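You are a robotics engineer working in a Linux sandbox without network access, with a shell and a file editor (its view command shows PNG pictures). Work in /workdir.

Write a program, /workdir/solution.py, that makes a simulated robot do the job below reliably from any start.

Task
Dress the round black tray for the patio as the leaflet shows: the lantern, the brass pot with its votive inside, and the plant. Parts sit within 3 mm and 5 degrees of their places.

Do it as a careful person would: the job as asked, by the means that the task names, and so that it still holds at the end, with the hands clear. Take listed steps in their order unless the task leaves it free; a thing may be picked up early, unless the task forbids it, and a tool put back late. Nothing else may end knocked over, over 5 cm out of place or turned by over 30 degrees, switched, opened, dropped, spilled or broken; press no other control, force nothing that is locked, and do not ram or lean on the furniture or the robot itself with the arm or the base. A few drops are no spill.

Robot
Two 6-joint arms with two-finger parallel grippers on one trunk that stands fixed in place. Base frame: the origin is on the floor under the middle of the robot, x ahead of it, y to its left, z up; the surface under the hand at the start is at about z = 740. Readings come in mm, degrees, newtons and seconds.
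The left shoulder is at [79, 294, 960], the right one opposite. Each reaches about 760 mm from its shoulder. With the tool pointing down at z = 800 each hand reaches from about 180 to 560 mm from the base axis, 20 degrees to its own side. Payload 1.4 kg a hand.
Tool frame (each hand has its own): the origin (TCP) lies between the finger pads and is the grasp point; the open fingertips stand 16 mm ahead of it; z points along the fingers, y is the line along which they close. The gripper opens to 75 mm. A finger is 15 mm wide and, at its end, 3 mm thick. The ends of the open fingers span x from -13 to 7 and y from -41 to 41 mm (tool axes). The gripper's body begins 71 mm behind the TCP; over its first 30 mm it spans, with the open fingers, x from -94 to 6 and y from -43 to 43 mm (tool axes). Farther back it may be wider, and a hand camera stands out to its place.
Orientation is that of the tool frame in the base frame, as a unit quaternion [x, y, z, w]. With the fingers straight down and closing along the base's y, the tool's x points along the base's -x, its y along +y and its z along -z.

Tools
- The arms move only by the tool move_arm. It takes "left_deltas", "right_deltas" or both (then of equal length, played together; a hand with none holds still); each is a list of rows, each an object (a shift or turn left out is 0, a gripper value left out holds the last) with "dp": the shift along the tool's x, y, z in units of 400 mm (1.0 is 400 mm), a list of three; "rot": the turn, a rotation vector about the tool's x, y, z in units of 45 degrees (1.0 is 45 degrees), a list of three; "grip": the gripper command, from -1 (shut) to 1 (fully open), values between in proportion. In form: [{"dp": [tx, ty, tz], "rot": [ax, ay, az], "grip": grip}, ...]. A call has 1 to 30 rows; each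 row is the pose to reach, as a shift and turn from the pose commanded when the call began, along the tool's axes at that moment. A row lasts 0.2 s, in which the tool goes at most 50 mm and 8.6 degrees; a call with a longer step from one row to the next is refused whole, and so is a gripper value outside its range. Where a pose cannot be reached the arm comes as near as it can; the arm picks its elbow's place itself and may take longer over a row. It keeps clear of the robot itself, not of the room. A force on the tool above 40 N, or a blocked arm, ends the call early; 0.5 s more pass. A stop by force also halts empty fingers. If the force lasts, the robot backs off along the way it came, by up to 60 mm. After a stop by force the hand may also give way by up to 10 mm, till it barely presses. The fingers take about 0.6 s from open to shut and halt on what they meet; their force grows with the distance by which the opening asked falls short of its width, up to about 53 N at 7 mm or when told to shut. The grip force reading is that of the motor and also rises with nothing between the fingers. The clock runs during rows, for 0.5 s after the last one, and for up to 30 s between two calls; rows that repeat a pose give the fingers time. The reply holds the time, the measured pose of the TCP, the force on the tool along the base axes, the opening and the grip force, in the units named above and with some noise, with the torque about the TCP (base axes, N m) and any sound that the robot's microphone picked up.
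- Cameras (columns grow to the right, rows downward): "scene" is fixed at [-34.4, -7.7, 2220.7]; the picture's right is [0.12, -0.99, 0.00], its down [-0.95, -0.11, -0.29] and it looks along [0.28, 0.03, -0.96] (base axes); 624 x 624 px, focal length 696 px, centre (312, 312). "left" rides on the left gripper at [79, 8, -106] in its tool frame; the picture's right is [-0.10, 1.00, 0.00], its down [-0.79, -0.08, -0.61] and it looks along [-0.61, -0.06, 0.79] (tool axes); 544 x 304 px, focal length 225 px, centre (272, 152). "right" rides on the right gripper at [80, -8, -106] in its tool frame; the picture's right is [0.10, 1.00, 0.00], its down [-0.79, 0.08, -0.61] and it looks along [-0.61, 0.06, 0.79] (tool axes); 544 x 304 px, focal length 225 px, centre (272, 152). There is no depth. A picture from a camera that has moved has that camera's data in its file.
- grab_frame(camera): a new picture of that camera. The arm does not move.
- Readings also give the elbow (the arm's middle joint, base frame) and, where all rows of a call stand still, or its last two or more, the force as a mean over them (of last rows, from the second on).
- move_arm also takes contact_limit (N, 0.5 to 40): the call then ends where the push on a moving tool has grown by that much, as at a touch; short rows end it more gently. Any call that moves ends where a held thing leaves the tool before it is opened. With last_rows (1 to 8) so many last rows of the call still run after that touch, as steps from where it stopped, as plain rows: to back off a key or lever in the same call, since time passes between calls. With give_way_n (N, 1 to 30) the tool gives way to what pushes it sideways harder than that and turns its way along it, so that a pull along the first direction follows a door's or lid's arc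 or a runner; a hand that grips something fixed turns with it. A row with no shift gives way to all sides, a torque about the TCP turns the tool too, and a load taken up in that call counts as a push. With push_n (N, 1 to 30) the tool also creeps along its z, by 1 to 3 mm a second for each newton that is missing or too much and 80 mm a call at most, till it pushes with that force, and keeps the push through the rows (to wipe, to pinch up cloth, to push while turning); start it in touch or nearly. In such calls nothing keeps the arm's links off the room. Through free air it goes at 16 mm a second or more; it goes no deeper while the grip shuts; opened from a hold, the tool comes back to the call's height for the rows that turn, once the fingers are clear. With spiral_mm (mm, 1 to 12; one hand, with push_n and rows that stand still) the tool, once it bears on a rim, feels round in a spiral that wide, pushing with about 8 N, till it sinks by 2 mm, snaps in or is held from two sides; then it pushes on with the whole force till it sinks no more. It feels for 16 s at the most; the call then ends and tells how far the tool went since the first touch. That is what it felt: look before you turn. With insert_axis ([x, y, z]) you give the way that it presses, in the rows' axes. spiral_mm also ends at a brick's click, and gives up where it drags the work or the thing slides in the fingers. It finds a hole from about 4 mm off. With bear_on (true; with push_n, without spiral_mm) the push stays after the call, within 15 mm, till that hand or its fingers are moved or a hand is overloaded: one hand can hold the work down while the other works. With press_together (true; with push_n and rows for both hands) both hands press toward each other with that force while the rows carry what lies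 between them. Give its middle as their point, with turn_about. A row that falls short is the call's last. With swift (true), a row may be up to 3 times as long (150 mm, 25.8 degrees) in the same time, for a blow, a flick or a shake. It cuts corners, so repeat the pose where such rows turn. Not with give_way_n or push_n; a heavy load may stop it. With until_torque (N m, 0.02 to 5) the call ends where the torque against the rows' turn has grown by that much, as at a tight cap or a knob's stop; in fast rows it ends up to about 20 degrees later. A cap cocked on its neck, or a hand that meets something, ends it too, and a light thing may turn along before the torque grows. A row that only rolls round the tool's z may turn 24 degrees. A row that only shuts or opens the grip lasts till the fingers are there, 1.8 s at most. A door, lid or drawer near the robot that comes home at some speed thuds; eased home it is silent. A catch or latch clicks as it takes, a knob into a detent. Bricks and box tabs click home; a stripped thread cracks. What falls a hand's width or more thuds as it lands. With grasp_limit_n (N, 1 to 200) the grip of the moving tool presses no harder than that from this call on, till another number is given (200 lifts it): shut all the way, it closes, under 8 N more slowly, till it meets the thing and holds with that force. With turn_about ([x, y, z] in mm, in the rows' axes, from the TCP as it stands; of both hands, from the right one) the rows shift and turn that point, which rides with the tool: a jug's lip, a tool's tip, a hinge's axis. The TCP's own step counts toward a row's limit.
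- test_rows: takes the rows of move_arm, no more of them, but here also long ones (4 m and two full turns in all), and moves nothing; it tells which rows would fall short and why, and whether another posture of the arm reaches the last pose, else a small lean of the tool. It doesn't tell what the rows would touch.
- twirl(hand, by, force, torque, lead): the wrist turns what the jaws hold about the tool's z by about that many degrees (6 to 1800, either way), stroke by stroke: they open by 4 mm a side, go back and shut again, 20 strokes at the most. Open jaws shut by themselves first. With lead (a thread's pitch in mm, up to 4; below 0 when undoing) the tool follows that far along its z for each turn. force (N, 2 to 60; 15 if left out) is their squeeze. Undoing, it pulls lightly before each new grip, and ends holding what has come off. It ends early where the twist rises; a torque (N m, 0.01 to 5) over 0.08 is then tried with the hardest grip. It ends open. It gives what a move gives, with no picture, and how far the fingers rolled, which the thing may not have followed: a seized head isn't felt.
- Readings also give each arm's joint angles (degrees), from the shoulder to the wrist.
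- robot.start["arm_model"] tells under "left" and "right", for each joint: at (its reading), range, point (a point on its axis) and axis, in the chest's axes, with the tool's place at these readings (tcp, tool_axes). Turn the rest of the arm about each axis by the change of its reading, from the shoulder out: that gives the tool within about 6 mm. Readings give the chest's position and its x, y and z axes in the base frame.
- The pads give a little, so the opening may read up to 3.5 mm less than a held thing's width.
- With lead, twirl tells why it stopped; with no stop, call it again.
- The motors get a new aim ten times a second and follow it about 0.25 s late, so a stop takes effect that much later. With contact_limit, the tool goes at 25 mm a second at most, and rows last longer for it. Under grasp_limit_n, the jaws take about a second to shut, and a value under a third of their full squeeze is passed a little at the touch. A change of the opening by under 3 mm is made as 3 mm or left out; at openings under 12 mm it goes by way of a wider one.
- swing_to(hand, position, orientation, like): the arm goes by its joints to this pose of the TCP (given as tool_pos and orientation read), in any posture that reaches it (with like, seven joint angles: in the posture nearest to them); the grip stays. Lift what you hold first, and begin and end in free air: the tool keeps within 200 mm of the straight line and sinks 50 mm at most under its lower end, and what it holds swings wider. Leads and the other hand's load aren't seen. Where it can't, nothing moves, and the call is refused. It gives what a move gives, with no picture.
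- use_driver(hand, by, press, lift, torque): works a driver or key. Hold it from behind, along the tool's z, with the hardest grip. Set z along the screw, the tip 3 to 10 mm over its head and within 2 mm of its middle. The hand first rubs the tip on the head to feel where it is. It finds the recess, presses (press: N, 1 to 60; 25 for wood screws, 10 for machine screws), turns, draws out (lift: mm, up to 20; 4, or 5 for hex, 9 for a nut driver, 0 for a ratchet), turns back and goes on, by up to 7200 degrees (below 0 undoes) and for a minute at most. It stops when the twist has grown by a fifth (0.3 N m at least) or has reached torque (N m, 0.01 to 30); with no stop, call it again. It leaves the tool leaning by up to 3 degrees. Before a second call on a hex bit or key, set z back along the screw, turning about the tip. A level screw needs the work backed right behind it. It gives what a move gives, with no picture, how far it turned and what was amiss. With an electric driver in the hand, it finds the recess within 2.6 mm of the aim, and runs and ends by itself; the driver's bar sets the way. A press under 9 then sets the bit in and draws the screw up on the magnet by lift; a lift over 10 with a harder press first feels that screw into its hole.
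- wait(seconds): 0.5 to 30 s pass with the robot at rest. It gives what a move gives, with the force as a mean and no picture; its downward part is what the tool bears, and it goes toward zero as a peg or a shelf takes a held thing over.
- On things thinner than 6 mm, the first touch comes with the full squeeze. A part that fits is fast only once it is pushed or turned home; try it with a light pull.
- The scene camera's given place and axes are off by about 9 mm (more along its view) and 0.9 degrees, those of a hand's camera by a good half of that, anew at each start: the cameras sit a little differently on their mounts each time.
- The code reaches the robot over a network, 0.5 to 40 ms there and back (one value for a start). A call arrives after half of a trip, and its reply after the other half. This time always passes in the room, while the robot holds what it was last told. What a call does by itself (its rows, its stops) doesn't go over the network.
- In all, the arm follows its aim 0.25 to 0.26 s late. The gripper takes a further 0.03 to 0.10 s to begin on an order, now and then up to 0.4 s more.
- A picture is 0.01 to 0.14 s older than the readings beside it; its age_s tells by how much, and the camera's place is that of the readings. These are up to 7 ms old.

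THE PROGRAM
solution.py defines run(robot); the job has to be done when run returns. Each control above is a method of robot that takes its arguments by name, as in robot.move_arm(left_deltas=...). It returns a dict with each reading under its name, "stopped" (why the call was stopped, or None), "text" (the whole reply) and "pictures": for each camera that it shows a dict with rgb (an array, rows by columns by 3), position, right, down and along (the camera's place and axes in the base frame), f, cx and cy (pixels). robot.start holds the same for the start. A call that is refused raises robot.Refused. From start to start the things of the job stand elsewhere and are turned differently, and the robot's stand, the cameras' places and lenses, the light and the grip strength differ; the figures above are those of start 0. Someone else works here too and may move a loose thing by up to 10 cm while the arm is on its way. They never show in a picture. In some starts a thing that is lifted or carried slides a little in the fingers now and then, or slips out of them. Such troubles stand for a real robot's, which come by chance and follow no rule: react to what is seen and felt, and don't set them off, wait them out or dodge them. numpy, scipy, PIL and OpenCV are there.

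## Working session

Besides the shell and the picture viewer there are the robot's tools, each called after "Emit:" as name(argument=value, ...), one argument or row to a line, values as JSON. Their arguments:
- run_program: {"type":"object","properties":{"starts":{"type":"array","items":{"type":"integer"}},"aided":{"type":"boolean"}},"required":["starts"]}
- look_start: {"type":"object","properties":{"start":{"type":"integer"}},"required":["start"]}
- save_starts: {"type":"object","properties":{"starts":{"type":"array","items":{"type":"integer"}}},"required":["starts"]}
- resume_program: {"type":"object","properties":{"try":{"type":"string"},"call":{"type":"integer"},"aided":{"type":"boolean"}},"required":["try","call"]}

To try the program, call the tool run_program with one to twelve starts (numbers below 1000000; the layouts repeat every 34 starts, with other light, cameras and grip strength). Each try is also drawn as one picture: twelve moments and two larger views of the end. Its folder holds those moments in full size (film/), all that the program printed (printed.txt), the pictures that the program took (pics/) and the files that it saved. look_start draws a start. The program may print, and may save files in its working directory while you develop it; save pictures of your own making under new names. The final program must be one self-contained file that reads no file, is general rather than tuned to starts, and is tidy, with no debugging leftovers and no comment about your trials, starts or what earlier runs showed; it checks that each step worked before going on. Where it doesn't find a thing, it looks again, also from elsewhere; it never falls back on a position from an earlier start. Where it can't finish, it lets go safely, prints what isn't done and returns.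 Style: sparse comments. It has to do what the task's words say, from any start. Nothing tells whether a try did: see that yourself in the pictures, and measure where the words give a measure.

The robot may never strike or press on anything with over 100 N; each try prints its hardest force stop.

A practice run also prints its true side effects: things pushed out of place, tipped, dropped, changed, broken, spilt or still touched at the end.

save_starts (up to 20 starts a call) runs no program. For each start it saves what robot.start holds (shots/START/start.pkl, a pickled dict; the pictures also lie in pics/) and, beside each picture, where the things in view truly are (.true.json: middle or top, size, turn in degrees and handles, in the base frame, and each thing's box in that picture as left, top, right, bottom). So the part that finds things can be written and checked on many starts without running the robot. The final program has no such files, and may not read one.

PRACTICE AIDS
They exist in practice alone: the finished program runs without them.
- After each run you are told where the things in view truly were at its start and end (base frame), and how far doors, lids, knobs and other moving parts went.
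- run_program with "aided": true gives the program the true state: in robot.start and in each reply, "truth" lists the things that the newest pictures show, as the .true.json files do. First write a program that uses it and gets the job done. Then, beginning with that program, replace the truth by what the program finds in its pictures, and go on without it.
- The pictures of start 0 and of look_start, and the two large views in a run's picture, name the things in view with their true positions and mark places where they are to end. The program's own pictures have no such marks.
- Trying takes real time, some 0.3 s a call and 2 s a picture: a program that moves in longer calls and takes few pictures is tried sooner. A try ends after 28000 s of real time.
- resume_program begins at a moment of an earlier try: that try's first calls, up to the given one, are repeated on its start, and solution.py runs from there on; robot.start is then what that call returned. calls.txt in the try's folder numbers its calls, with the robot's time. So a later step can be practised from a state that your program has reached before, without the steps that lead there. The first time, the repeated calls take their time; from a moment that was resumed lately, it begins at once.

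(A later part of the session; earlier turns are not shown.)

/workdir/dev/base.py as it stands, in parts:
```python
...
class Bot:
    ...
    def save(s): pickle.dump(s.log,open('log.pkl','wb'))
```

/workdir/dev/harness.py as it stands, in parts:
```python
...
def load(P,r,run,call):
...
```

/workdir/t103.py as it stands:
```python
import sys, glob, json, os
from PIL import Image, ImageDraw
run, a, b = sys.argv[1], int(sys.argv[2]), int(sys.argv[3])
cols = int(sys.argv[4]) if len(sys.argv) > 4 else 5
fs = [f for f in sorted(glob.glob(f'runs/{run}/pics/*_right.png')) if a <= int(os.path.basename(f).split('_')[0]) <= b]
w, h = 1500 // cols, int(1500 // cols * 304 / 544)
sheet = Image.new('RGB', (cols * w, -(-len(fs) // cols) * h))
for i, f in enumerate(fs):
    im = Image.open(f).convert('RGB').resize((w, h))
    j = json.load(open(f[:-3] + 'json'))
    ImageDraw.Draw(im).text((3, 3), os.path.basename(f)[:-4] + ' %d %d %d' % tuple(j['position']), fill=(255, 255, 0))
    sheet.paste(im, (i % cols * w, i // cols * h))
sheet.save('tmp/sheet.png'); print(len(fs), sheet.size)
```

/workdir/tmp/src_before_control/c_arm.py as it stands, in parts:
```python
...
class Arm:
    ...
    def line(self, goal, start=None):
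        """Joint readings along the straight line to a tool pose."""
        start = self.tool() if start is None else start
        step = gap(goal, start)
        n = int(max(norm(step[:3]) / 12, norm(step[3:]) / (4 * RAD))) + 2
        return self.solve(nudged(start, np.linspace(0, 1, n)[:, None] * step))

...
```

View /workdir/tmp/sheet.png

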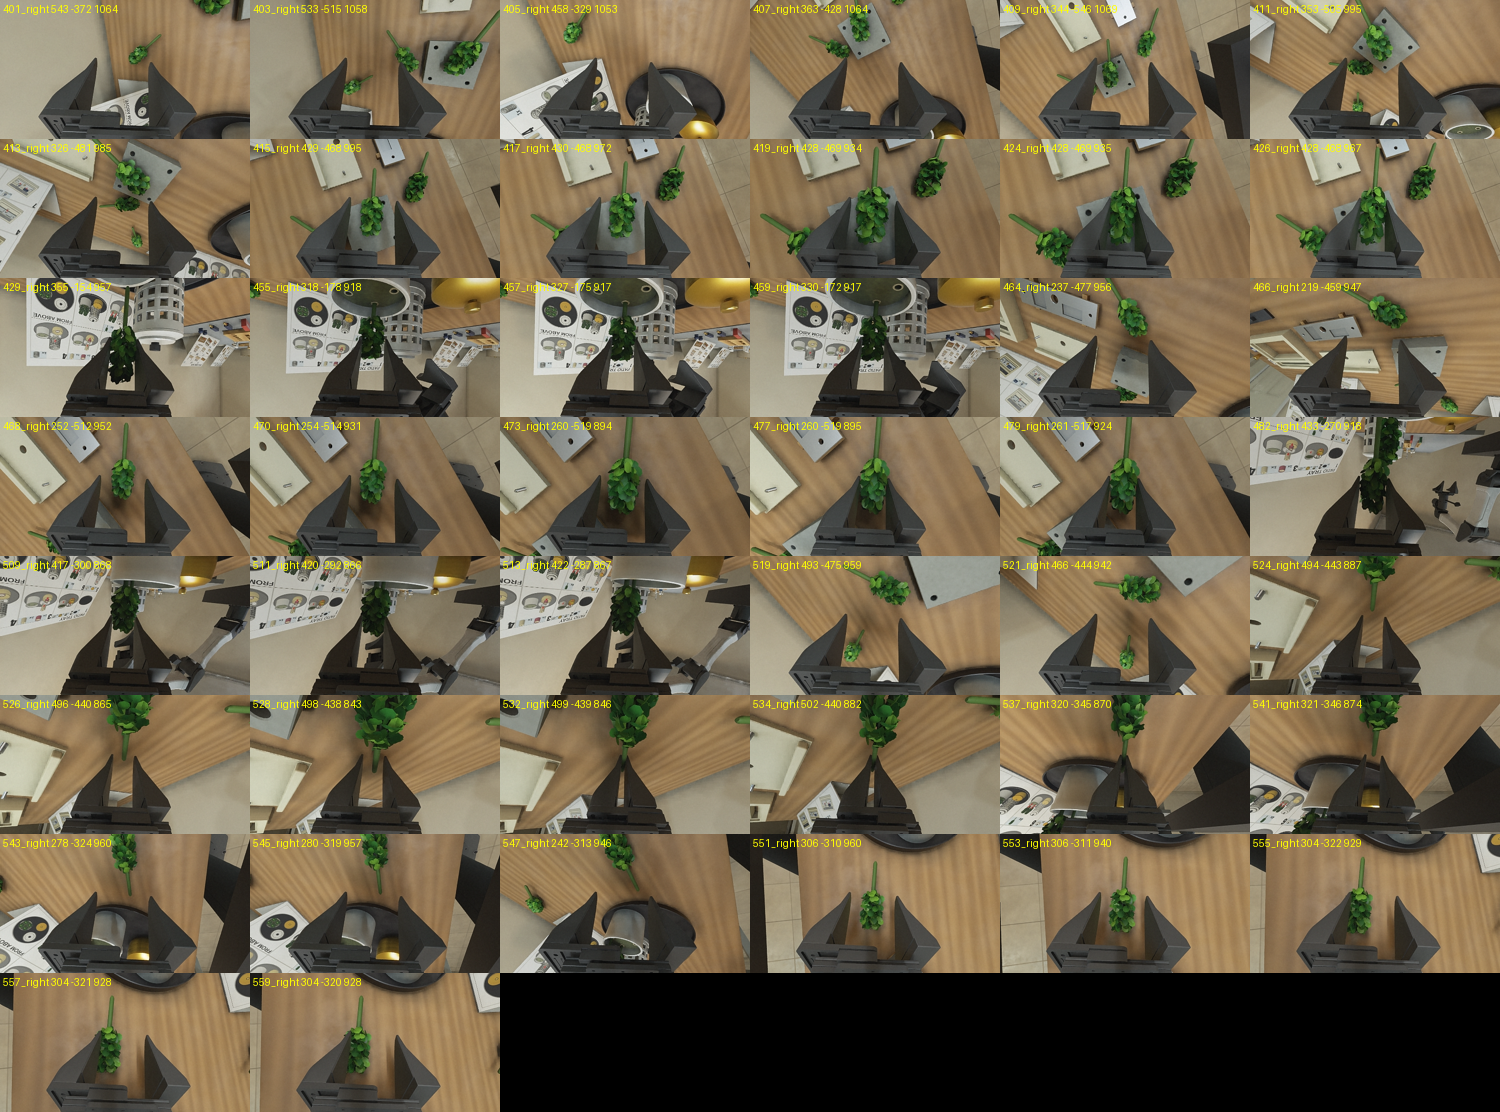

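```bash
cd /workdir && python t103.py 032_start304 415 426 3; sed -n 372,386p runs/032_start304/calls.txt; cat src/g_hands.py
```

```text
5 (1500, 558)
372 663.8 s grab_frame
373 667.8 s move_arm
374 667.8 s grab_frame
375 670.2 s move_arm
376 670.3 s grab_frame
377 673.7 s move_arm
378 673.7 s grab_frame
379 675.5 s move_arm
380 676.7 s move_arm
381 677.8 s move_arm
382 677.9 s grab_frame
383 681.0 s move_arm
384 681.0 s grab_frame
385 688.1 s move_arm
386 692.1 s move_arm


# ---------------------------------------------------------------- handling

AROUND = spin(Z, np.arange(0, 360, 10) * RAD)


class Hold:
    """A way to hold a thing: tool poses in its frame, each with a cost, to be turned about its axis."""

    def __init__(self, grasps, width, depth, newtons, least=None, spare=26):
        self.grasps, self.width, self.depth, self.newtons = grasps, width, depth, newtons
        self.least, self.opening = least or max(width - 6, 1), min(width + spare, OPEN)


def upright_hold(wall, width, tips, top, newtons):
    """By a wall of this radius, or with 0 across the middle, from the height of the tips up to the top."""
    grasps = []
    for pitch, side in itertools.product(np.array([-35, -25, -15, 0, 8, 16, 24, 32, 40, 48]) * RAD, (1, -1) if wall else (0,)):
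        T = spin(Y, np.pi - pitch)
        pad = carry(T, subdivide(FINGER[:7] * [1, 0, 1], 1))
        lift = tips - pad[:, Z].min()
        inside = pad[pad[:, Z] + lift < top, X]
        middle = (inside.min() + inside.max()) / 2 if wall else carry(T, np.array([[-1., 0, 7]]))[0, X]
        across = side * (wall - np.ptp(inside) ** 2 / 16 / wall) if wall else 0
        grasps.append((shift(-middle, across, lift) @ T, ((pitch - 13 * RAD) / (30 * RAD)) ** 2))
    return Hold(grasps, width, top - tips, newtons)


def slanted(height, slant, deep=6):
    """A grasp across the axis, with the fingers at this angle to it."""
    return shift(z=height) @ spin(Y, np.pi - slant * RAD) @ shift(1, 0, -deep)


def lying_hold(height, width, newtons):
    slants = 42, 48, 54, 62, 75, 90, 110, 126, 135
    return Hold([(slanted(height, side * slant, 7), 0) for slant in slants for side in (1, -1)], width, 30, newtons, spare=22)


HOLDS = {'planter': upright_hold(53.7, 5.2, 80.5, 97, 200), 'pot': upright_hold(50.5, 4, 38, 61.5, 200),
         'sleeve': upright_hold(51.1, 5.8, 124, 149.5, 200), 'lantern base': upright_hold(0, 56.4, 10.5, 27.5, 35),
         'votive': upright_hold(0, 40, 21, 43.5, 20), 'candle': upright_hold(0, 46, 52, 90, 25),
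         'pot lid': upright_hold(0, 16, 29, 44.5, 35), 'lantern lid': upright_hold(0, 22, 27.5, 42.5, 35),
         'sprig': Hold([(slanted(70 + slant / 3, slant), (slant - 48) / 16) for slant in (48, 55, 62, 69, 76)], 37, 34, 8, 27, 27)}
BY_LEAVES = Hold([(slanted(height + 6 * (slant < 50), side * slant), abs(slant - 90) / 40 + abs(height - 100) / 4)
                  for height in (100, 112) for slant in (90, 70, 110, 56, 130, 48, 42, 37, 141) for side in (1, -1)], 37, 34, 8, 27, 27)
BY_STEM = Hold([(slanted(max(height - less, 9), side * slant, 8), 1 + abs(slant - 90) / 40 + less / 15) for less in (0, 18, 37)
                for height, slant in ((32, 90), (42, 108), (22, 72), (46, 122), (14, 55), (46, 134), (12, 45), (46, 145), (10, 36), (46, 157))
                if less < height for side in (1, -1)], 7, 16, 15, 2, 22)
ASKEW = Hold([(slanted(height, side * slant, deep) @ spin(Z, skew * RAD), 12 + abs(skew) / 15 + deep / 3)
              for height, slant, deep in ((112, 80, 3), (112, 62, 3), (112, 50, 3), (115, 38, 3), (121, 34, 8), (121, 44, 8))
              for side in (1, -1) for skew in range(-50, 51, 20)], 37, 30, 8, 22, 38)
TURNING = {'sprig': (BY_LEAVES, BY_STEM, ASKEW), 'votive': [lying_hold(24, 40, 20)], 'candle': [lying_hold(50, 46, 25)]}


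class Seat:
    """Where a part belongs: on its host, so far down inside a rim, and to be brought in from so high.

    root: the seat on the tray that it stands over.
    """

    def __init__(self, host, offset, depth=0., clear=0., root=None, leeway=1.):
        self.host, self.offset, self.depth, self.hover = host, np.array(offset), depth, max(clear + 14, depth + 32)
        self.root, self.leeway = root or self, leeway + .3 * bool(depth)

    def spot(self):
        return self.host.spot() + (self.host.pose()[:3, :3] @ self.offset if self.host.name == 'planter' else self.offset)

    def target(self):
        """The spot to aim at: within its play, toward where the plan has it."""
        off = (self.root.spot() - self.spot()) * [1, 1, 0]
        return self.spot() + off / max(1.4, norm(off))

    def holds(self, sprig):
        return sprig.T is not None and norm(sprig.spot() - self.spot()) < 6 and sprig.tilt() < 10 * RAD

    def miss(self, thing):
        """How far a thing is beside and above its seat."""
        off = thing.spot() - self.spot()
        dbg('over', thing.name, off, thing.tilt() / RAD)
        return norm(off[:2]), off[Z]


class Hands(Planner):
    """Picking parts up and setting them down."""

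    def __init__(self, robot):
        super().__init__(robot)
        self.seats, self.placed = {}, {}

    def stack(self, seat):
        """The parts that have been placed over the same spot of the tray, from the bottom up."""
        return [thing for thing, its in self.placed.items() if its.root is seat.root]

    def sighted(self, view, thing, least=.5):
        fit = view.fits.get(thing)
        if thing in self.sprigs and (not fit or fit.count < 28):
            return self.leafy(view, thing)
        return bool(fit and fit.match > least)

    @staticmethod
    def backed(tools, way, up=UP):
        """Tool poses drawn back this far, as near to a direction as the plane of the fingers allows."""
        across = tools[..., :3, 1]
        return pose(tools[..., :3, :3], tools[..., :3, 3] + way * unit(up - across * (across @ up)[..., None]))

    @staticmethod
    def way_in(thing):
        """The direction that the fingers come from: along the axis of a thing that is held by its wall."""
        return UP if thing.name in TURNING else thing.pose()[:3, 2]

    def headroom(self, thing):
        """How far a part has to rise to come out of its seat, if it is in there."""
        seat = self.seats.get(thing.name)
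        return seat.hover if seat and seat.depth and seat.host.T is not None and norm(thing.spot() - seat.spot()) < 30 else 0

    def stand_cost(self, arm, tools, rise, opening, thing, up=UP, extra=0., limit=None):
        """How awkward it is to come down to each of these tool poses. After setbacks, chance has a say.

        With a limit, only the best pose is sought, and only if it costs less than that.
        """
        q = arm.solve(self.backed(tools, np.array([0, rise / 2, rise])[:, None, None], up))
        least = np.where(within(q, 2 * RAD).all(0) & (tools[:, Z, Z] < .1), self.strain(q[0]) + .7 * self.strain(q[2]), np.inf)
        least += extra + .7 * min(self.setbacks, 3) * (self.random.random(len(least)) + self.random.random())
        order, cost = np.argsort(least)[:np.isfinite(least).sum()], np.full(len(least), np.inf)
        order = order[(carry(tools[order], hand_dots(opening))[..., Z] - HAND_RADII).min(1) > TABLE]
        for k in np.split(order, range(40, len(order), 40)) if len(order) else ():
            if limit is not None and least[k[0]] + .2 > min(limit, cost.min()):
                break
            room = self.clearance(arm, q[:, k], opening, [thing], TABLE, True).min(0)
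            cost[k] = least[k] + np.where(room > 1.5, np.maximum(1 - room / 20, 0) ** 2 * 5, np.inf)
        return cost

    def take_cost(self, arm, thing, hold, grasp, limit=None):
        """How awkward a grasp is from each side, counting also what would hide the thing from the camera."""
        tools, rise = thing.pose() @ AROUND @ grasp, max(hold.depth + 25, self.headroom(thing))
        sight = carry(tools, np.outer([.25, .4, .55, .7, .85], arm.lens()[:3, 3]))
        hidden = np.min([shape.distance(carry(inverse(T), sight)) for shape, T in self.bodies([thing])], (0, 2)) < 3
        return self.stand_cost(arm, tools, rise, hold.opening, thing, self.way_in(thing), 4. * hidden, limit)

    def seat_cost(self, arm, thing, seat, grasp):
        hold = HOLDS[thing.name]
        tools = shift(*seat.spot()) @ AROUND @ grasp
        return tools, self.stand_cost(arm, tools, max(seat.hover, hold.depth + 12), hold.width + 10, thing)

    def choose(self, thing, seat, arms):
        """The cost, arm and grasp of the best way to take a thing that also suits its seat, if it has one."""
        hold, options = HOLDS[thing.name], [(np.inf, None, None)]
        for arm, (grasp, dislike) in itertools.product(arms, hold.grasps):
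            cost = self.take_cost(arm, thing, hold, grasp) + dislike
            if seat and np.isfinite(cost).any():
                leaving = self.seat_cost(arm, thing, seat, grasp)[1]
                cost += 1.5 * (np.tile(leaving.reshape(4, -1).min(0), 4) if thing is self.planter else leaving.min())
            options.append((cost.min(), arm, AROUND[cost.argmin()] @ grasp))
        cost, arm, grasp = min(options, key=lambda option: option[0])
        dbg('choose', thing.name, arm and arm.name, cost, 'pitch', arm and np.arccos(-grasp[2, 2]) / RAD)
        return cost, arm, grasp

    def way_out(self, arm):
        """The shift that takes the gripped thing off its place: straight up, unless something hangs over it."""
        if arm.held not in self.sprigs or arm.held.tilt() < 45 * RAD:
            return UP * (45 if arm.held in self.sprigs else max(self.headroom(arm.held), 24))
        ways = np.vstack([[0, 0, 30], circle(75, 8, np.arange(0, 360, 20) * RAD)])
        q = np.nan_to_num([arm.solve(shift(*share * ways.T) @ arm.tool()) for share in (.2, .4, .6, .8, 1)])
        room = np.where(within(q).all(0), self.clearance(arm, q, floor=TABLE - 30), -99)
        return ways[0 if room[-1, 0] > min(8, room[0, 0] + 5) else np.argmax(np.minimum(room, 25).mean(0) + room.min(0))]

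    def take(self, arm, thing, hold, grasp):
        """Grips a thing and lifts it, making sure at each stage that it is still there."""
        start, up = thing.pose(), self.way_in(thing)
        socketed = thing in self.sprigs and thing.tilt() < 8 * RAD

        def goal():
            return (upright(thing.pose()) if socketed else thing.pose()) @ grasp

        def confirm(least):
            if not self.sighted(self.look(arm, thing), thing, least - .03 * self.setbacks) or norm(thing.spot() - start[:3, 3]) > 20:
                thing.missed += 1
                raise Trouble(f'the {thing.name} is not where it was')

        self.park(self.other(arm))
        self.go(arm, arm.solve(self.backed(goal(), hold.depth + 25, up)), hold.opening)
        arm.hold = hold
        for way in (hold.depth + 4, 0):
            confirm(.45)
            arm.glide(self.backed(goal(), way, up), 3.)
        thing.shaded = True
        for allowed in (1.5, 2.5, 3.5, 5) if socketed else (4, 6, 12 if hold is ASKEW else 7):
            confirm(.35)
            dbg('at grasp', gap(arm.tool(), goal()) / sigmas(1, 1))
            if norm(gap(arm.tool(), goal())[:3]) < allowed:
                break
            arm.glide(goal(), touching=True)
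        else:
            raise Trouble(f'the fingers are not around the {thing.name}')
        arm.grip(0, hold.newtons)
        dbg('gripped', thing.name, arm.width)
        tool = arm.tool()
        skew = np.cross(tool[:3, 1], thing.T[:3, 2]) * (tool[:3, 1] @ thing.T[:3, 2]) * (hold is ASKEW or socketed)
        thing.nudge(lever((thing.spot() - tool[:3, 3]) * (not socketed)) @ np.r_[0, 0, 0, skew])
        thing.loosen((2, 2, .7), np.array([1.5, 1.5, 3]) + abs(skew) / RAD / 3, tool[:3, 3])
        self.look(arm, thing)
        if not arm.grips():
            raise Trouble(f'the {thing.name} is not in the fingers')
        thing.hand_to(arm)
        arm.glide(shift(*self.way_out(arm)) @ arm.tool(), 3., touching=True)
        self.check_load(arm, .6, 2)
        dbg('lifted', thing.name, arm.width, gap(thing.T, inverse(grasp)) / sigmas(1, 1))

    def check_load(self, arm, mm, degrees, *others, eye=None):
        """Looks how the held thing lies in the fingers now."""
        thing = arm.held
        thing.loosen((mm, mm, mm + .5), degrees)
        self.look(eye or arm, *others, thing)
        if not arm.grips() or thing.missed > 1:
            raise Trouble(f'the {thing.name} has slipped')
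        for other in others:
            if other.missed > 1:
                raise Trouble(f'the {other.name} is not where it was')

    def aim(self, arm, tool, spot):
        """The tool pose near this one in which the held thing stands upright on a spot."""
        R = upright(tool @ arm.held.T)[:3, :3]
        if arm.held is self.planter:
            R = turn([0, 0, -wrap(np.arctan2(R[1, 0], R[0, 0]), np.pi / 2)]) @ R
        return pose(R, spot) @ inverse(arm.held.T)

    def approaches(self, arm, seat):
        """Tool poses for setting the held thing down, the best first."""
        tools, cost = self.seat_cost(arm, arm.held, seat, inverse(arm.held.T))
        cost += .1 * np.nan_to_num(abs(arm.solve(tools) - arm.q)[:, 5])
        if arm.held is self.planter and seat.leeway < 5:
            cost[np.arange(len(cost)) % 9 > 0] = np.inf
        if not np.isfinite(cost).any():
            raise Trouble(f'the {arm.held.name} cannot be brought to its place')
        return tools[np.argsort(cost)[:np.isfinite(cost).sum()]]

    def second_opinion(self, arm, seat):
        """Has the other hand look at the held part from the side."""
        watcher = self.other(arm)
        try:
            self.view_from(watcher, arm.held.spot() + [0, 0, 5], 190 + arm.held.shape.height / 2, 55, row=80, through=[arm.held])
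        except Trouble:
            return
        self.check_load(arm, 1.5, 2, seat.host, eye=watcher)
        seat.miss(arm.held)  # dbg
        self.park(watcher)

    def lower(self, arm, seat):
        """Brings the held part down on its seat, again and again until it sits right."""
        thing, tool, drift = arm.held, self.approaches(arm, seat)[0], np.zeros(3)

        def move(height):
            above = thing.spot()[Z] - seat.spot()[Z]
            touching = min(height, above) < seat.depth + 1.5
            if touching and height > max(above, seat.depth):
                arm.glide(shift(z=height + 3 - above) @ arm.tool(), touching=True)
            arm.glide(self.aim(arm, tool, seat.target() - drift + [0, 0, height]), touching=height < seat.depth + 1.5)
            for other in self.stack(seat) if touching else ():
                other.loosen((.8, .8, 0))
            self.check_load(arm, .2, .5, seat.host)
            seat.miss(thing)  # dbg
            off = thing.spot() - seat.target()
            if height > seat.depth or not seat.depth:
                drift[:2] = np.clip(drift[:2] + .35 * np.clip(off[:2], -2, 2), -2.5, 2.5)
            return norm(off[:2]), off[Z]

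        self.go(arm, arm.solve(shift(z=seat.hover) @ tool))
        self.check_load(arm, .3, .7, seat.host)
        for attempt in range(6):
            if seat.depth and attempt in ((0, 2, 4) if thing.name == 'pot lid' else (1, 3)):
                move(seat.hover)
                self.second_opinion(arm, seat)
            if attempt == 0 or seat.depth:
                move(seat.depth + 16)
            for more in (0, .3, .6, .9) if seat.depth else (1.5, 3):
                if move(seat.depth + 6)[0] < 1 + more:
                    break
            if seat.depth > 12 and move(seat.depth - 6)[1] > seat.depth - 2.5:
                continue
            beside, above = move(-1.5)
            if above > 1.5 and beside < seat.leeway:
                beside, above = move(-3)
            if beside < seat.leeway + .12 * attempt and above < 3 and thing.tilt() < 3 * RAD:
                return
        raise Trouble(f'the {thing.name} does not go into its place')

    def let_go(self, arm):
        """Opens the fingers and draws them clear."""
        thing, hold = arm.held, arm.hold
        if thing:
            thing.hand_to(None)
        arm.grip(min(hold.width + 13, OPEN) if thing else hold.opening)
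        if thing:
            thing.loosen(1.5, 1.5)
        arm.hold = None
        arm.glide(self.backed(arm.tool(), hold.depth + 12, self.way_in(thing) if thing else UP), 4.)

    def sink(self, arm):
        """Lowers the held thing straight down, as far as there is room."""
        tools = shift(z=-np.arange(0, 240, 1.5)) @ arm.tool()
        q = arm.solve(tools)
        free = within(q, -RAD) & (self.clearance(arm, np.nan_to_num(q)) > -1)
        arm.glide(tools[max(free.argmin() - 1, 0)], touching=True)

    def free_spots(self, arm, thing, avoid=None):
        """Places on the table where a part has room to stand, the best first."""
        x, y = grid(np.arange(-60, 260, 40.), arm.side * np.arange(230, 480, 40.))
        spots = self.tray.spot() + np.c_[x, y, 0 * x]
        room = np.min([shape.distance(carry(inverse(T), spots + [0, 0, 10])) for shape, T in self.solids([thing])], 0) - thing.shape.radius
        worth = np.minimum(room, 70) - .05 * norm(spots - thing.spot(), axis=1)
        if avoid:
            worth += .3 * np.minimum(norm(spots - avoid.spot(), axis=1), 300)
        order = np.argsort(-worth)
        return spots[order[room[order] > 12]]

    def set_aside(self, arm, avoid=None):
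        """Stands the held part on a free stretch of the table. False if the arm cannot."""
        for spot in self.free_spots(arm, arm.held, avoid):
            seat = Seat(self.tray, spot - self.tray.spot(), leeway=10)
            if self.seat_cost(arm, arm.held, seat, inverse(arm.held.T))[1].min() < 9 + min(self.setbacks, 3):
                tool = self.approaches(arm, seat)[0]
                self.go(arm, arm.solve(self.aim(arm, tool, spot + [0, 0, 25])))
                self.check_load(arm, .5, 1)
                arm.glide(self.aim(arm, tool, spot - [0, 0, 2]), touching=True)
                thing = arm.held
                self.let_go(arm)
                self.rest(thing, self.tray, seat.spot, 100.)
                self.look(arm, thing)
                return True
        return False

    def beds(self, arm, thing):
        """Free places on the table to lay a thing, those from which it is easily set upright first, and their costs."""
        x, y, heading = grid(np.arange(-120, 200, 40.), arm.side * np.arange(210, 460, 40.), np.arange(0, 360, 20) * RAD)
        beds = shift(*(self.tray.spot() + np.c_[x, y, 0 * x]).T) @ spin(Z, heading) @ thing.shape.on_side
        skin = carry(beds, thing.shape.skin)
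        room = np.min([shape.distance(carry(inverse(T), skin)).min(1) for shape, T in self.solids([thing])], 0)
        beds, room = beds[room > 15], room[room > 15]
        grasp = HOLDS['sprig'].grasps[1][0] if thing in self.sprigs else TURNING.get(thing.name, [HOLDS[thing.name]])[0].grasps[2][0]
        cost = np.minimum(self.stand_cost(arm, beds @ grasp, 60, OPEN, thing), 10) + 3 * np.maximum(1 - room / 50, 0)
        return beds[np.argsort(cost)], np.sort(cost)

    def laying(self, arm, thing, hold, grasp, beds, costs, limit):
        """The cost and tool pose of the best way to lay a thing down with this grasp, or to let it go just over the table."""
        tools = (beds[:, None] @ AROUND[::2] @ grasp).reshape(-1, 4, 4)
        extra = costs.repeat(len(AROUND) // 2) + 4 * tools[:, Z, Y] ** 2
        for lift in 0, 10:
            cost = self.stand_cost(arm, shift(z=lift) @ tools, hold.depth + 20, hold.width + 14, thing, extra=extra + lift / 3, limit=limit)
            if np.isfinite(cost).any():
                return cost.min(), shift(z=lift) @ tools[cost.argmin()]
        return np.inf, None

    def rearrangement(self, arm, thing):
        """The cost, hold and grasp of the best way to stand a part up, or to lay a thing out better, or at least nearer."""
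        beds, costs = self.beds(arm, thing)
        upright = (shift(*self.free_spots(arm, thing)[:24].T)[:, None] @ AROUND[::2]).reshape(-1, 4, 4)
        best = np.inf, None, None
        for hold in TURNING.get(thing.name, [HOLDS[thing.name]]):
            for grasp, dislike in hold.grasps:
                taking = self.take_cost(arm, thing, hold, grasp, best[0] - dislike) + dislike
                left = best[0] - taking.min() if np.isfinite(taking).any() else 0
                if left > 0:
                    putting = min(self.laying(arm, thing, hold, grasp, beds[:60], costs[:60], min(left, 12))[0], 12)
                    if thing not in self.sprigs:
                        putting = self.stand_cost(arm, upright @ grasp, 40, hold.opening, thing, limit=8).min(initial=putting + 8)
                    if putting < left:
                        best = taking.min() + putting, hold, AROUND[taking.argmin()] @ grasp
        return best

    def lay_down(self, arm):
        """Lays the held thing on a free stretch of the table."""
        thing, grasp = arm.held, inverse(arm.held.T)
        grasp = spin(Z, -np.arctan2(-grasp[X, Y], grasp[Y, Y])) @ grasp
        beds, costs = self.beds(arm, thing)
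        tool = self.laying(arm, thing, arm.hold, grasp, beds[:400], costs[:400], np.inf)[1]
        if tool is None:
            raise Trouble(f'there is no free place for the {thing.name}')
        self.go(arm, arm.solve(shift(z=25) @ tool))
        self.check_load(arm, 1, 2)
        self.sink(arm)
        self.let_go(arm)
        thing.loosen((8, 8, 3), (2, 2, 3))
        self.look(arm, thing)

    def put_down(self, arm, avoid=None):
        if arm.held not in self.sprigs and self.set_aside(arm, avoid):
            return
        if arm.held.name not in TURNING:
            raise Trouble(f'there is no free place for the {arm.held.name}')
        self.lay_down(arm)
```

View /workdir/tmp/sheet.png

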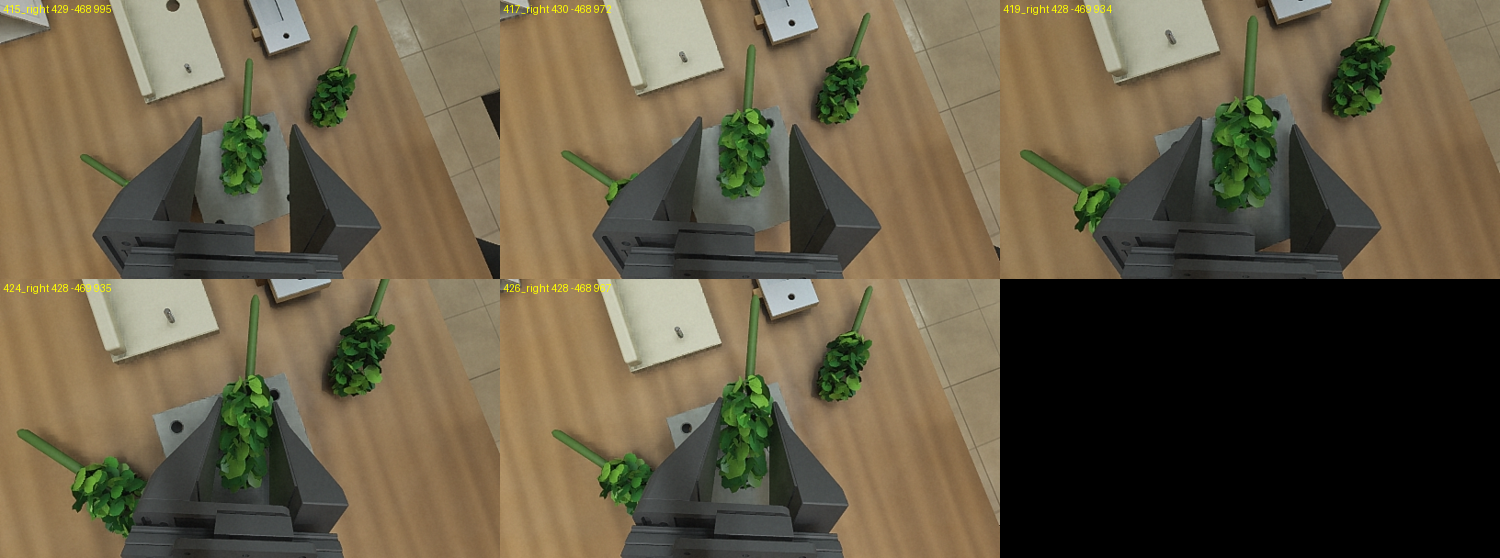

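```bash
cd /workdir && grep -n "block" src/b_shapes.py | head; cat > t104.py <<'E'
import sys, glob, json, os, numpy as np
from PIL import Image, ImageDraw
run, a, b, cols = sys.argv[1], int(sys.argv[2]), int(sys.argv[3]), int(sys.argv[4])
fs = [f for f in sorted(glob.glob(f'runs/{run}/pics/*.png')) if a <= int(os.path.basename(f).split('_')[0]) <= b]
w, h = 1500 // cols, int(1500 // cols * 304 / 544)
tiles = []
for f in fs:
    im = Image.open(f).convert('RGB'); j = json.load(open(f[:-3] + 'json')); d = ImageDraw.Draw(im); seen = False
    for (x, y, yaw), c in ((439, -443, -91), 'red'), ((389, -465, -57), 'cyan'):
        t = np.radians(yaw); R = np.array([[np.cos(t), -np.sin(t)], [np.sin(t), np.cos(t)]])
        P = np.c_[np.array([[1, 1], [1, -1], [-1, -1], [-1, 1], [1, 1]]) * 50 @ R.T + [x, y], [780] * 5] - j['position']
        z = P @ j['along']
        if z.min() < 20: continue
        uv = np.c_[P @ j['right'], P @ j['down']] / z[:, None] * j['f'] + [j['cx'], j['cy']]
        seen |= ((uv > 0) & (uv < [544, 304])).all(1).any()
        d.line([tuple(p) for p in uv], fill=c, width=2)
    if seen:
        im = im.resize((w, h)); ImageDraw.Draw(im).text((3, 3), os.path.basename(f)[:-4] + ' %d %d %d' % tuple(j['position']), fill=(255, 255, 0)); tiles.append(im)
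sheet = Image.new('RGB', (cols * w, -(-len(tiles) // cols) * h))
for i, im in enumerate(tiles): sheet.paste(im, (i % cols * w, i // cols * h))
sheet.save('tmp/sheet.png'); print(len(tiles))
E
python t104.py 032_start304 426 600 5
```

```text
178:    'block': Shape(
45
```

View /workdir/tmp/sheet.png

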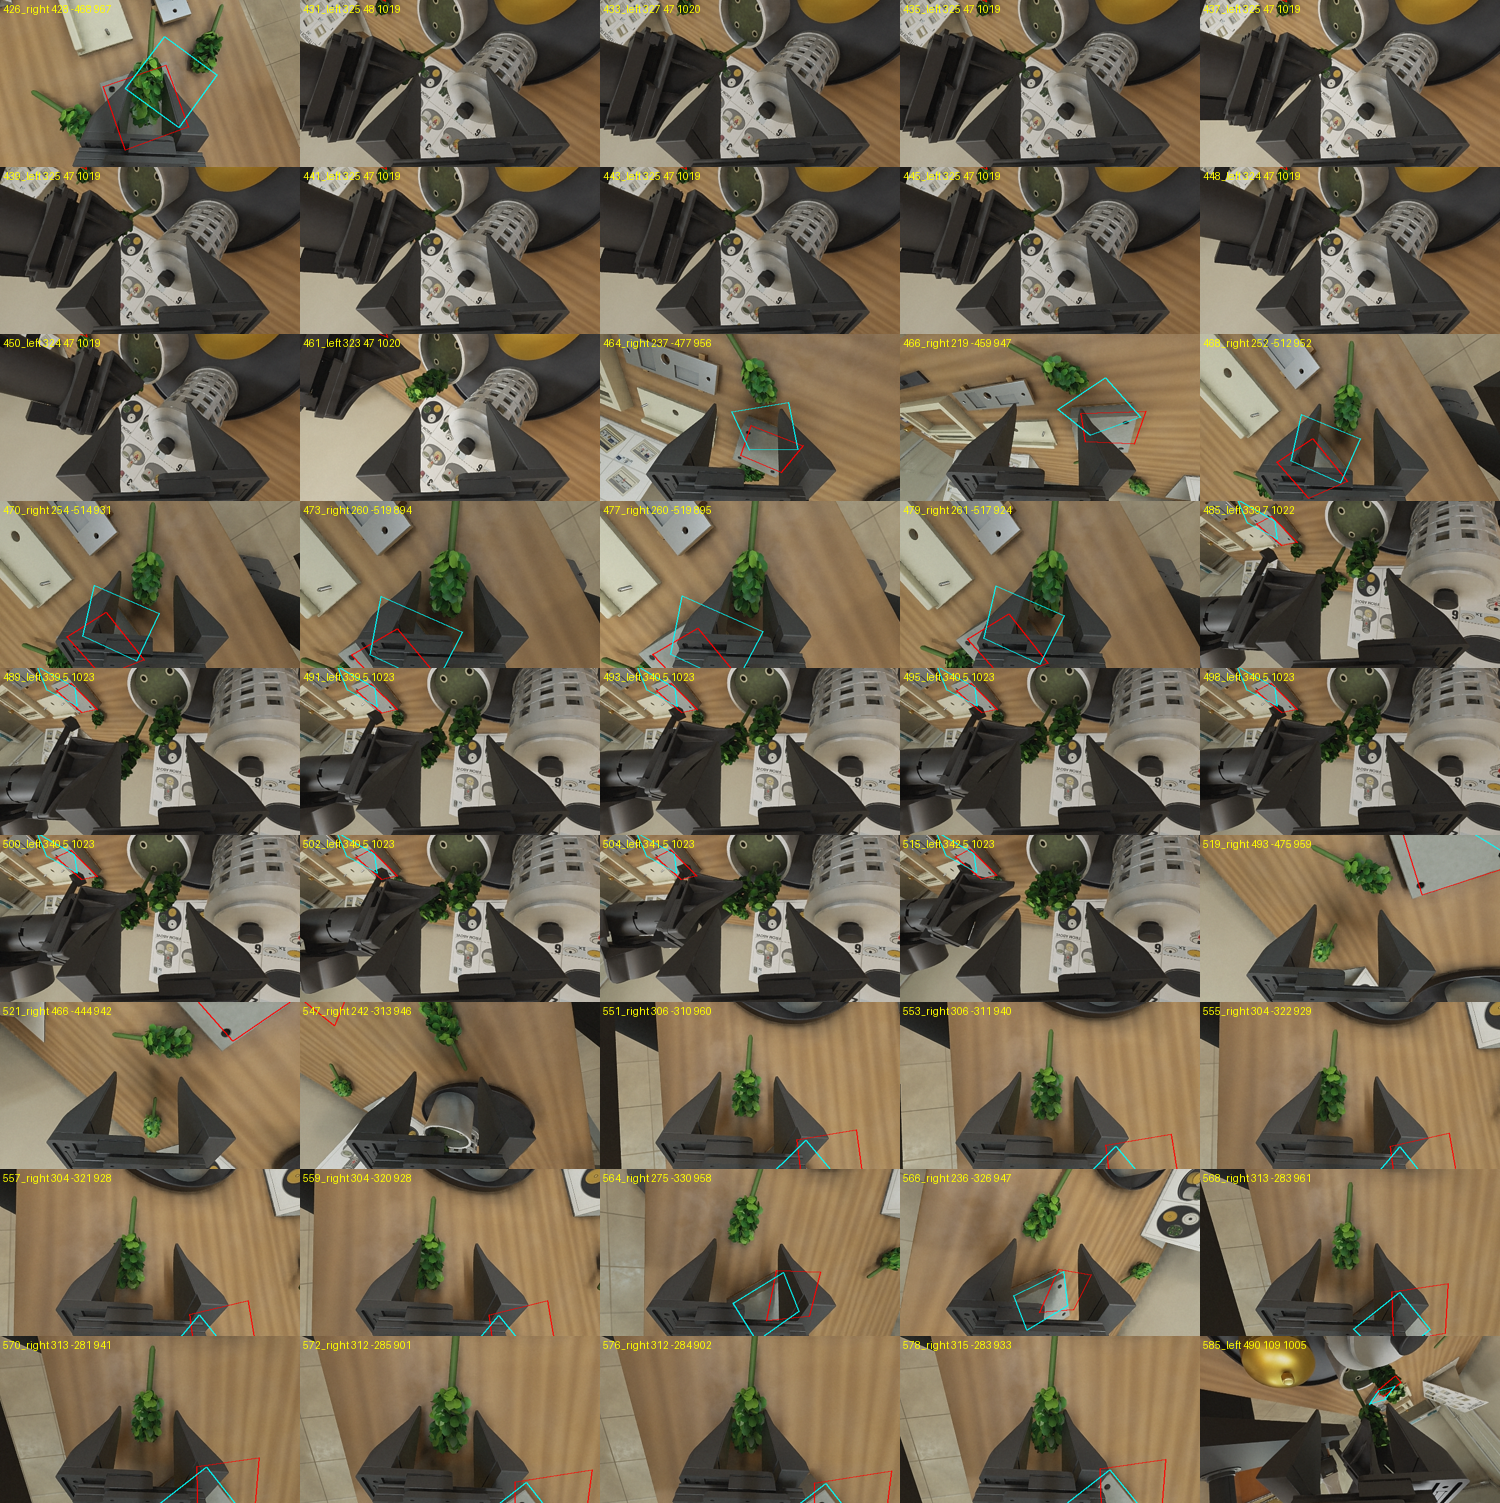

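```bash
cd /workdir && sed -i 's/if seen:/if seen or len(sys.argv) > 5:/' t104.py && python t104.py 032_start304 519 551 3 all; sed -n 472,502p runs/032_start304/calls.txt | tr '\n' ';'; sed -n 170,189p src/b_shapes.py; python - <<'E'
import json
for n in (521,524,526,528,532,534,537,541,543,545,547,551,553,555,557):
    j=json.load(open(f'/workdir/runs/032_start304/pics/{n}_right.json')); print(n,j['position'],j['along'],j['right'])
E
```

```text
13
472 823.7 s move_arm;473 829.7 s move_arm;474 829.7 s grab_frame;475 832.0 s move_arm;476 832.0 s grab_frame;477 838.1 s move_arm;478 838.1 s grab_frame;479 840.5 s move_arm;480 840.5 s grab_frame;481 842.8 s move_arm;482 842.8 s grab_frame;483 844.6 s move_arm;484 845.7 s move_arm;485 846.9 s move_arm;486 846.9 s grab_frame;487 850.0 s move_arm;488 850.0 s grab_frame;489 856.9 s move_arm;490 861.0 s move_arm;491 861.1 s grab_frame;492 864.2 s move_arm;493 865.9 s move_arm;494 868.3 s move_arm;495 868.3 s grab_frame;496 871.0 s move_arm;497 871.1 s grab_frame;498 872.8 s move_arm;499 872.9 s grab_frame;500 875.0 s move_arm;501 875.0 s grab_frame;502 881.7 s move_arm;    'planter': Shape(
        [(0, 0), (53, 0), (56.3, 97), (51.1, 97), (51.1, 77.5), (0, 77.5)],
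        [(56.6, 96.7, PALE, IN, ALL), (51.1, 96.6, PALE, OUT, ALL)]
        + [(r, z, PALE, side, ALL, x, y) for x, y, z in HOLES for r, side in ((7.05, IN), (4.05, OUT))],
        paint=[(53.8, 97, 'white'), (12, 80, 'moss')], kg=.4, waist=49),
    'sprig': Shape(
        [(0, 0), (3.5, 2), (3.5, 62), (17, 72), (22, 90), (22, 118), (12, 136), (0, 138)],
        walls=[(3.5, 5, 3.5, 55, GREEN)], kg=.02, tip=True, give=4, waist=LEAVES),
    'block': Shape(
        [(-55, 0), (55, 0), (55, 40), (-55, 40)], depth=110,
        lines=outline([(55, 55, 40), (-55, 55, 40), (-55, -55, 40), (55, -55, 40), (55, 55, 40)], PALE),
        rings=[(4.3, z, PALE, OUT, ALL, x, y) for x, y, z in SOCKETS],
        paint=[(48, 40, 'white'), (20, 40, 'white')]),
    'leaflet': Shape(
        [(0, 0), (193, 0), (193, 2), (6, 2), (48, 80), (134, 110), (134, 265)], depth=420,
        lines=outline([(80, 210, 158), (0, 210, 1), (0, -210, 1), (80, -210, 158)], PALE)),
    'hand': Shape(
        [(0, 0), (9, 0), (9, 9)],
        lines=outline((FINGER + [0, OPEN / 2, 0])[::-1], DARK) + outline((FINGER + [0, OPEN / 2, 0]) * [1, -1, 1], DARK)),
}
521 [466.7, -444.4, 942.8] [0.6993, 0.1199, -0.7048] [-0.5421, 0.7317, -0.4133]
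524 [494.3, -443.6, 887.5] [0.6462, -0.5776, -0.4987] [0.7307, 0.6569, 0.1859]
526 [496.3, -440.4, 865.6] [0.6413, -0.576, -0.5069] [0.7345, 0.652, 0.1883]
528 [498.0, -438.6, 843.9] [0.6397, -0.5711, -0.5144] [0.7326, 0.6556, 0.1833]
532 [499.0, -439.4, 846.4] [0.6428, -0.573, -0.5085] [0.7317, 0.6558, 0.1859]
534 [502.6, -440.2, 882.5] [0.6504, -0.576, -0.4951] [0.7286, 0.6574, 0.1924]
537 [320.2, -345.8, 870.3] [0.1097, 0.8527, -0.5107] [-0.9939, 0.0879, -0.0667]
541 [321.8, -346.6, 874.4] [0.1188, 0.8529, -0.5083] [-0.9928, 0.0937, -0.0747]
543 [278.5, -324.9, 960.8] [0.3427, 0.5771, -0.7413] [-0.9293, 0.3239, -0.1774]
545 [280.9, -319.8, 957.0] [0.3393, 0.5854, -0.7363] [-0.9329, 0.3098, -0.1836]
547 [242.3, -313.5, 946.0] [0.5914, 0.4933, -0.6379] [-0.757, 0.612, -0.2287]
551 [306.7, -310.7, 960.9] [0.1231, 0.0425, -0.9915] [0.9854, -0.1233, 0.117]
553 [306.3, -311.8, 940.0] [0.1222, 0.05, -0.9912] [0.9851, -0.1279, 0.115]
555 [304.9, -322.2, 929.6] [0.2627, 0.089, -0.9608] [0.9605, -0.119, 0.2517]
557 [304.5, -321.0, 928.5] [0.272, 0.0873, -0.9584] [0.9581, -0.1177, 0.2612]
```

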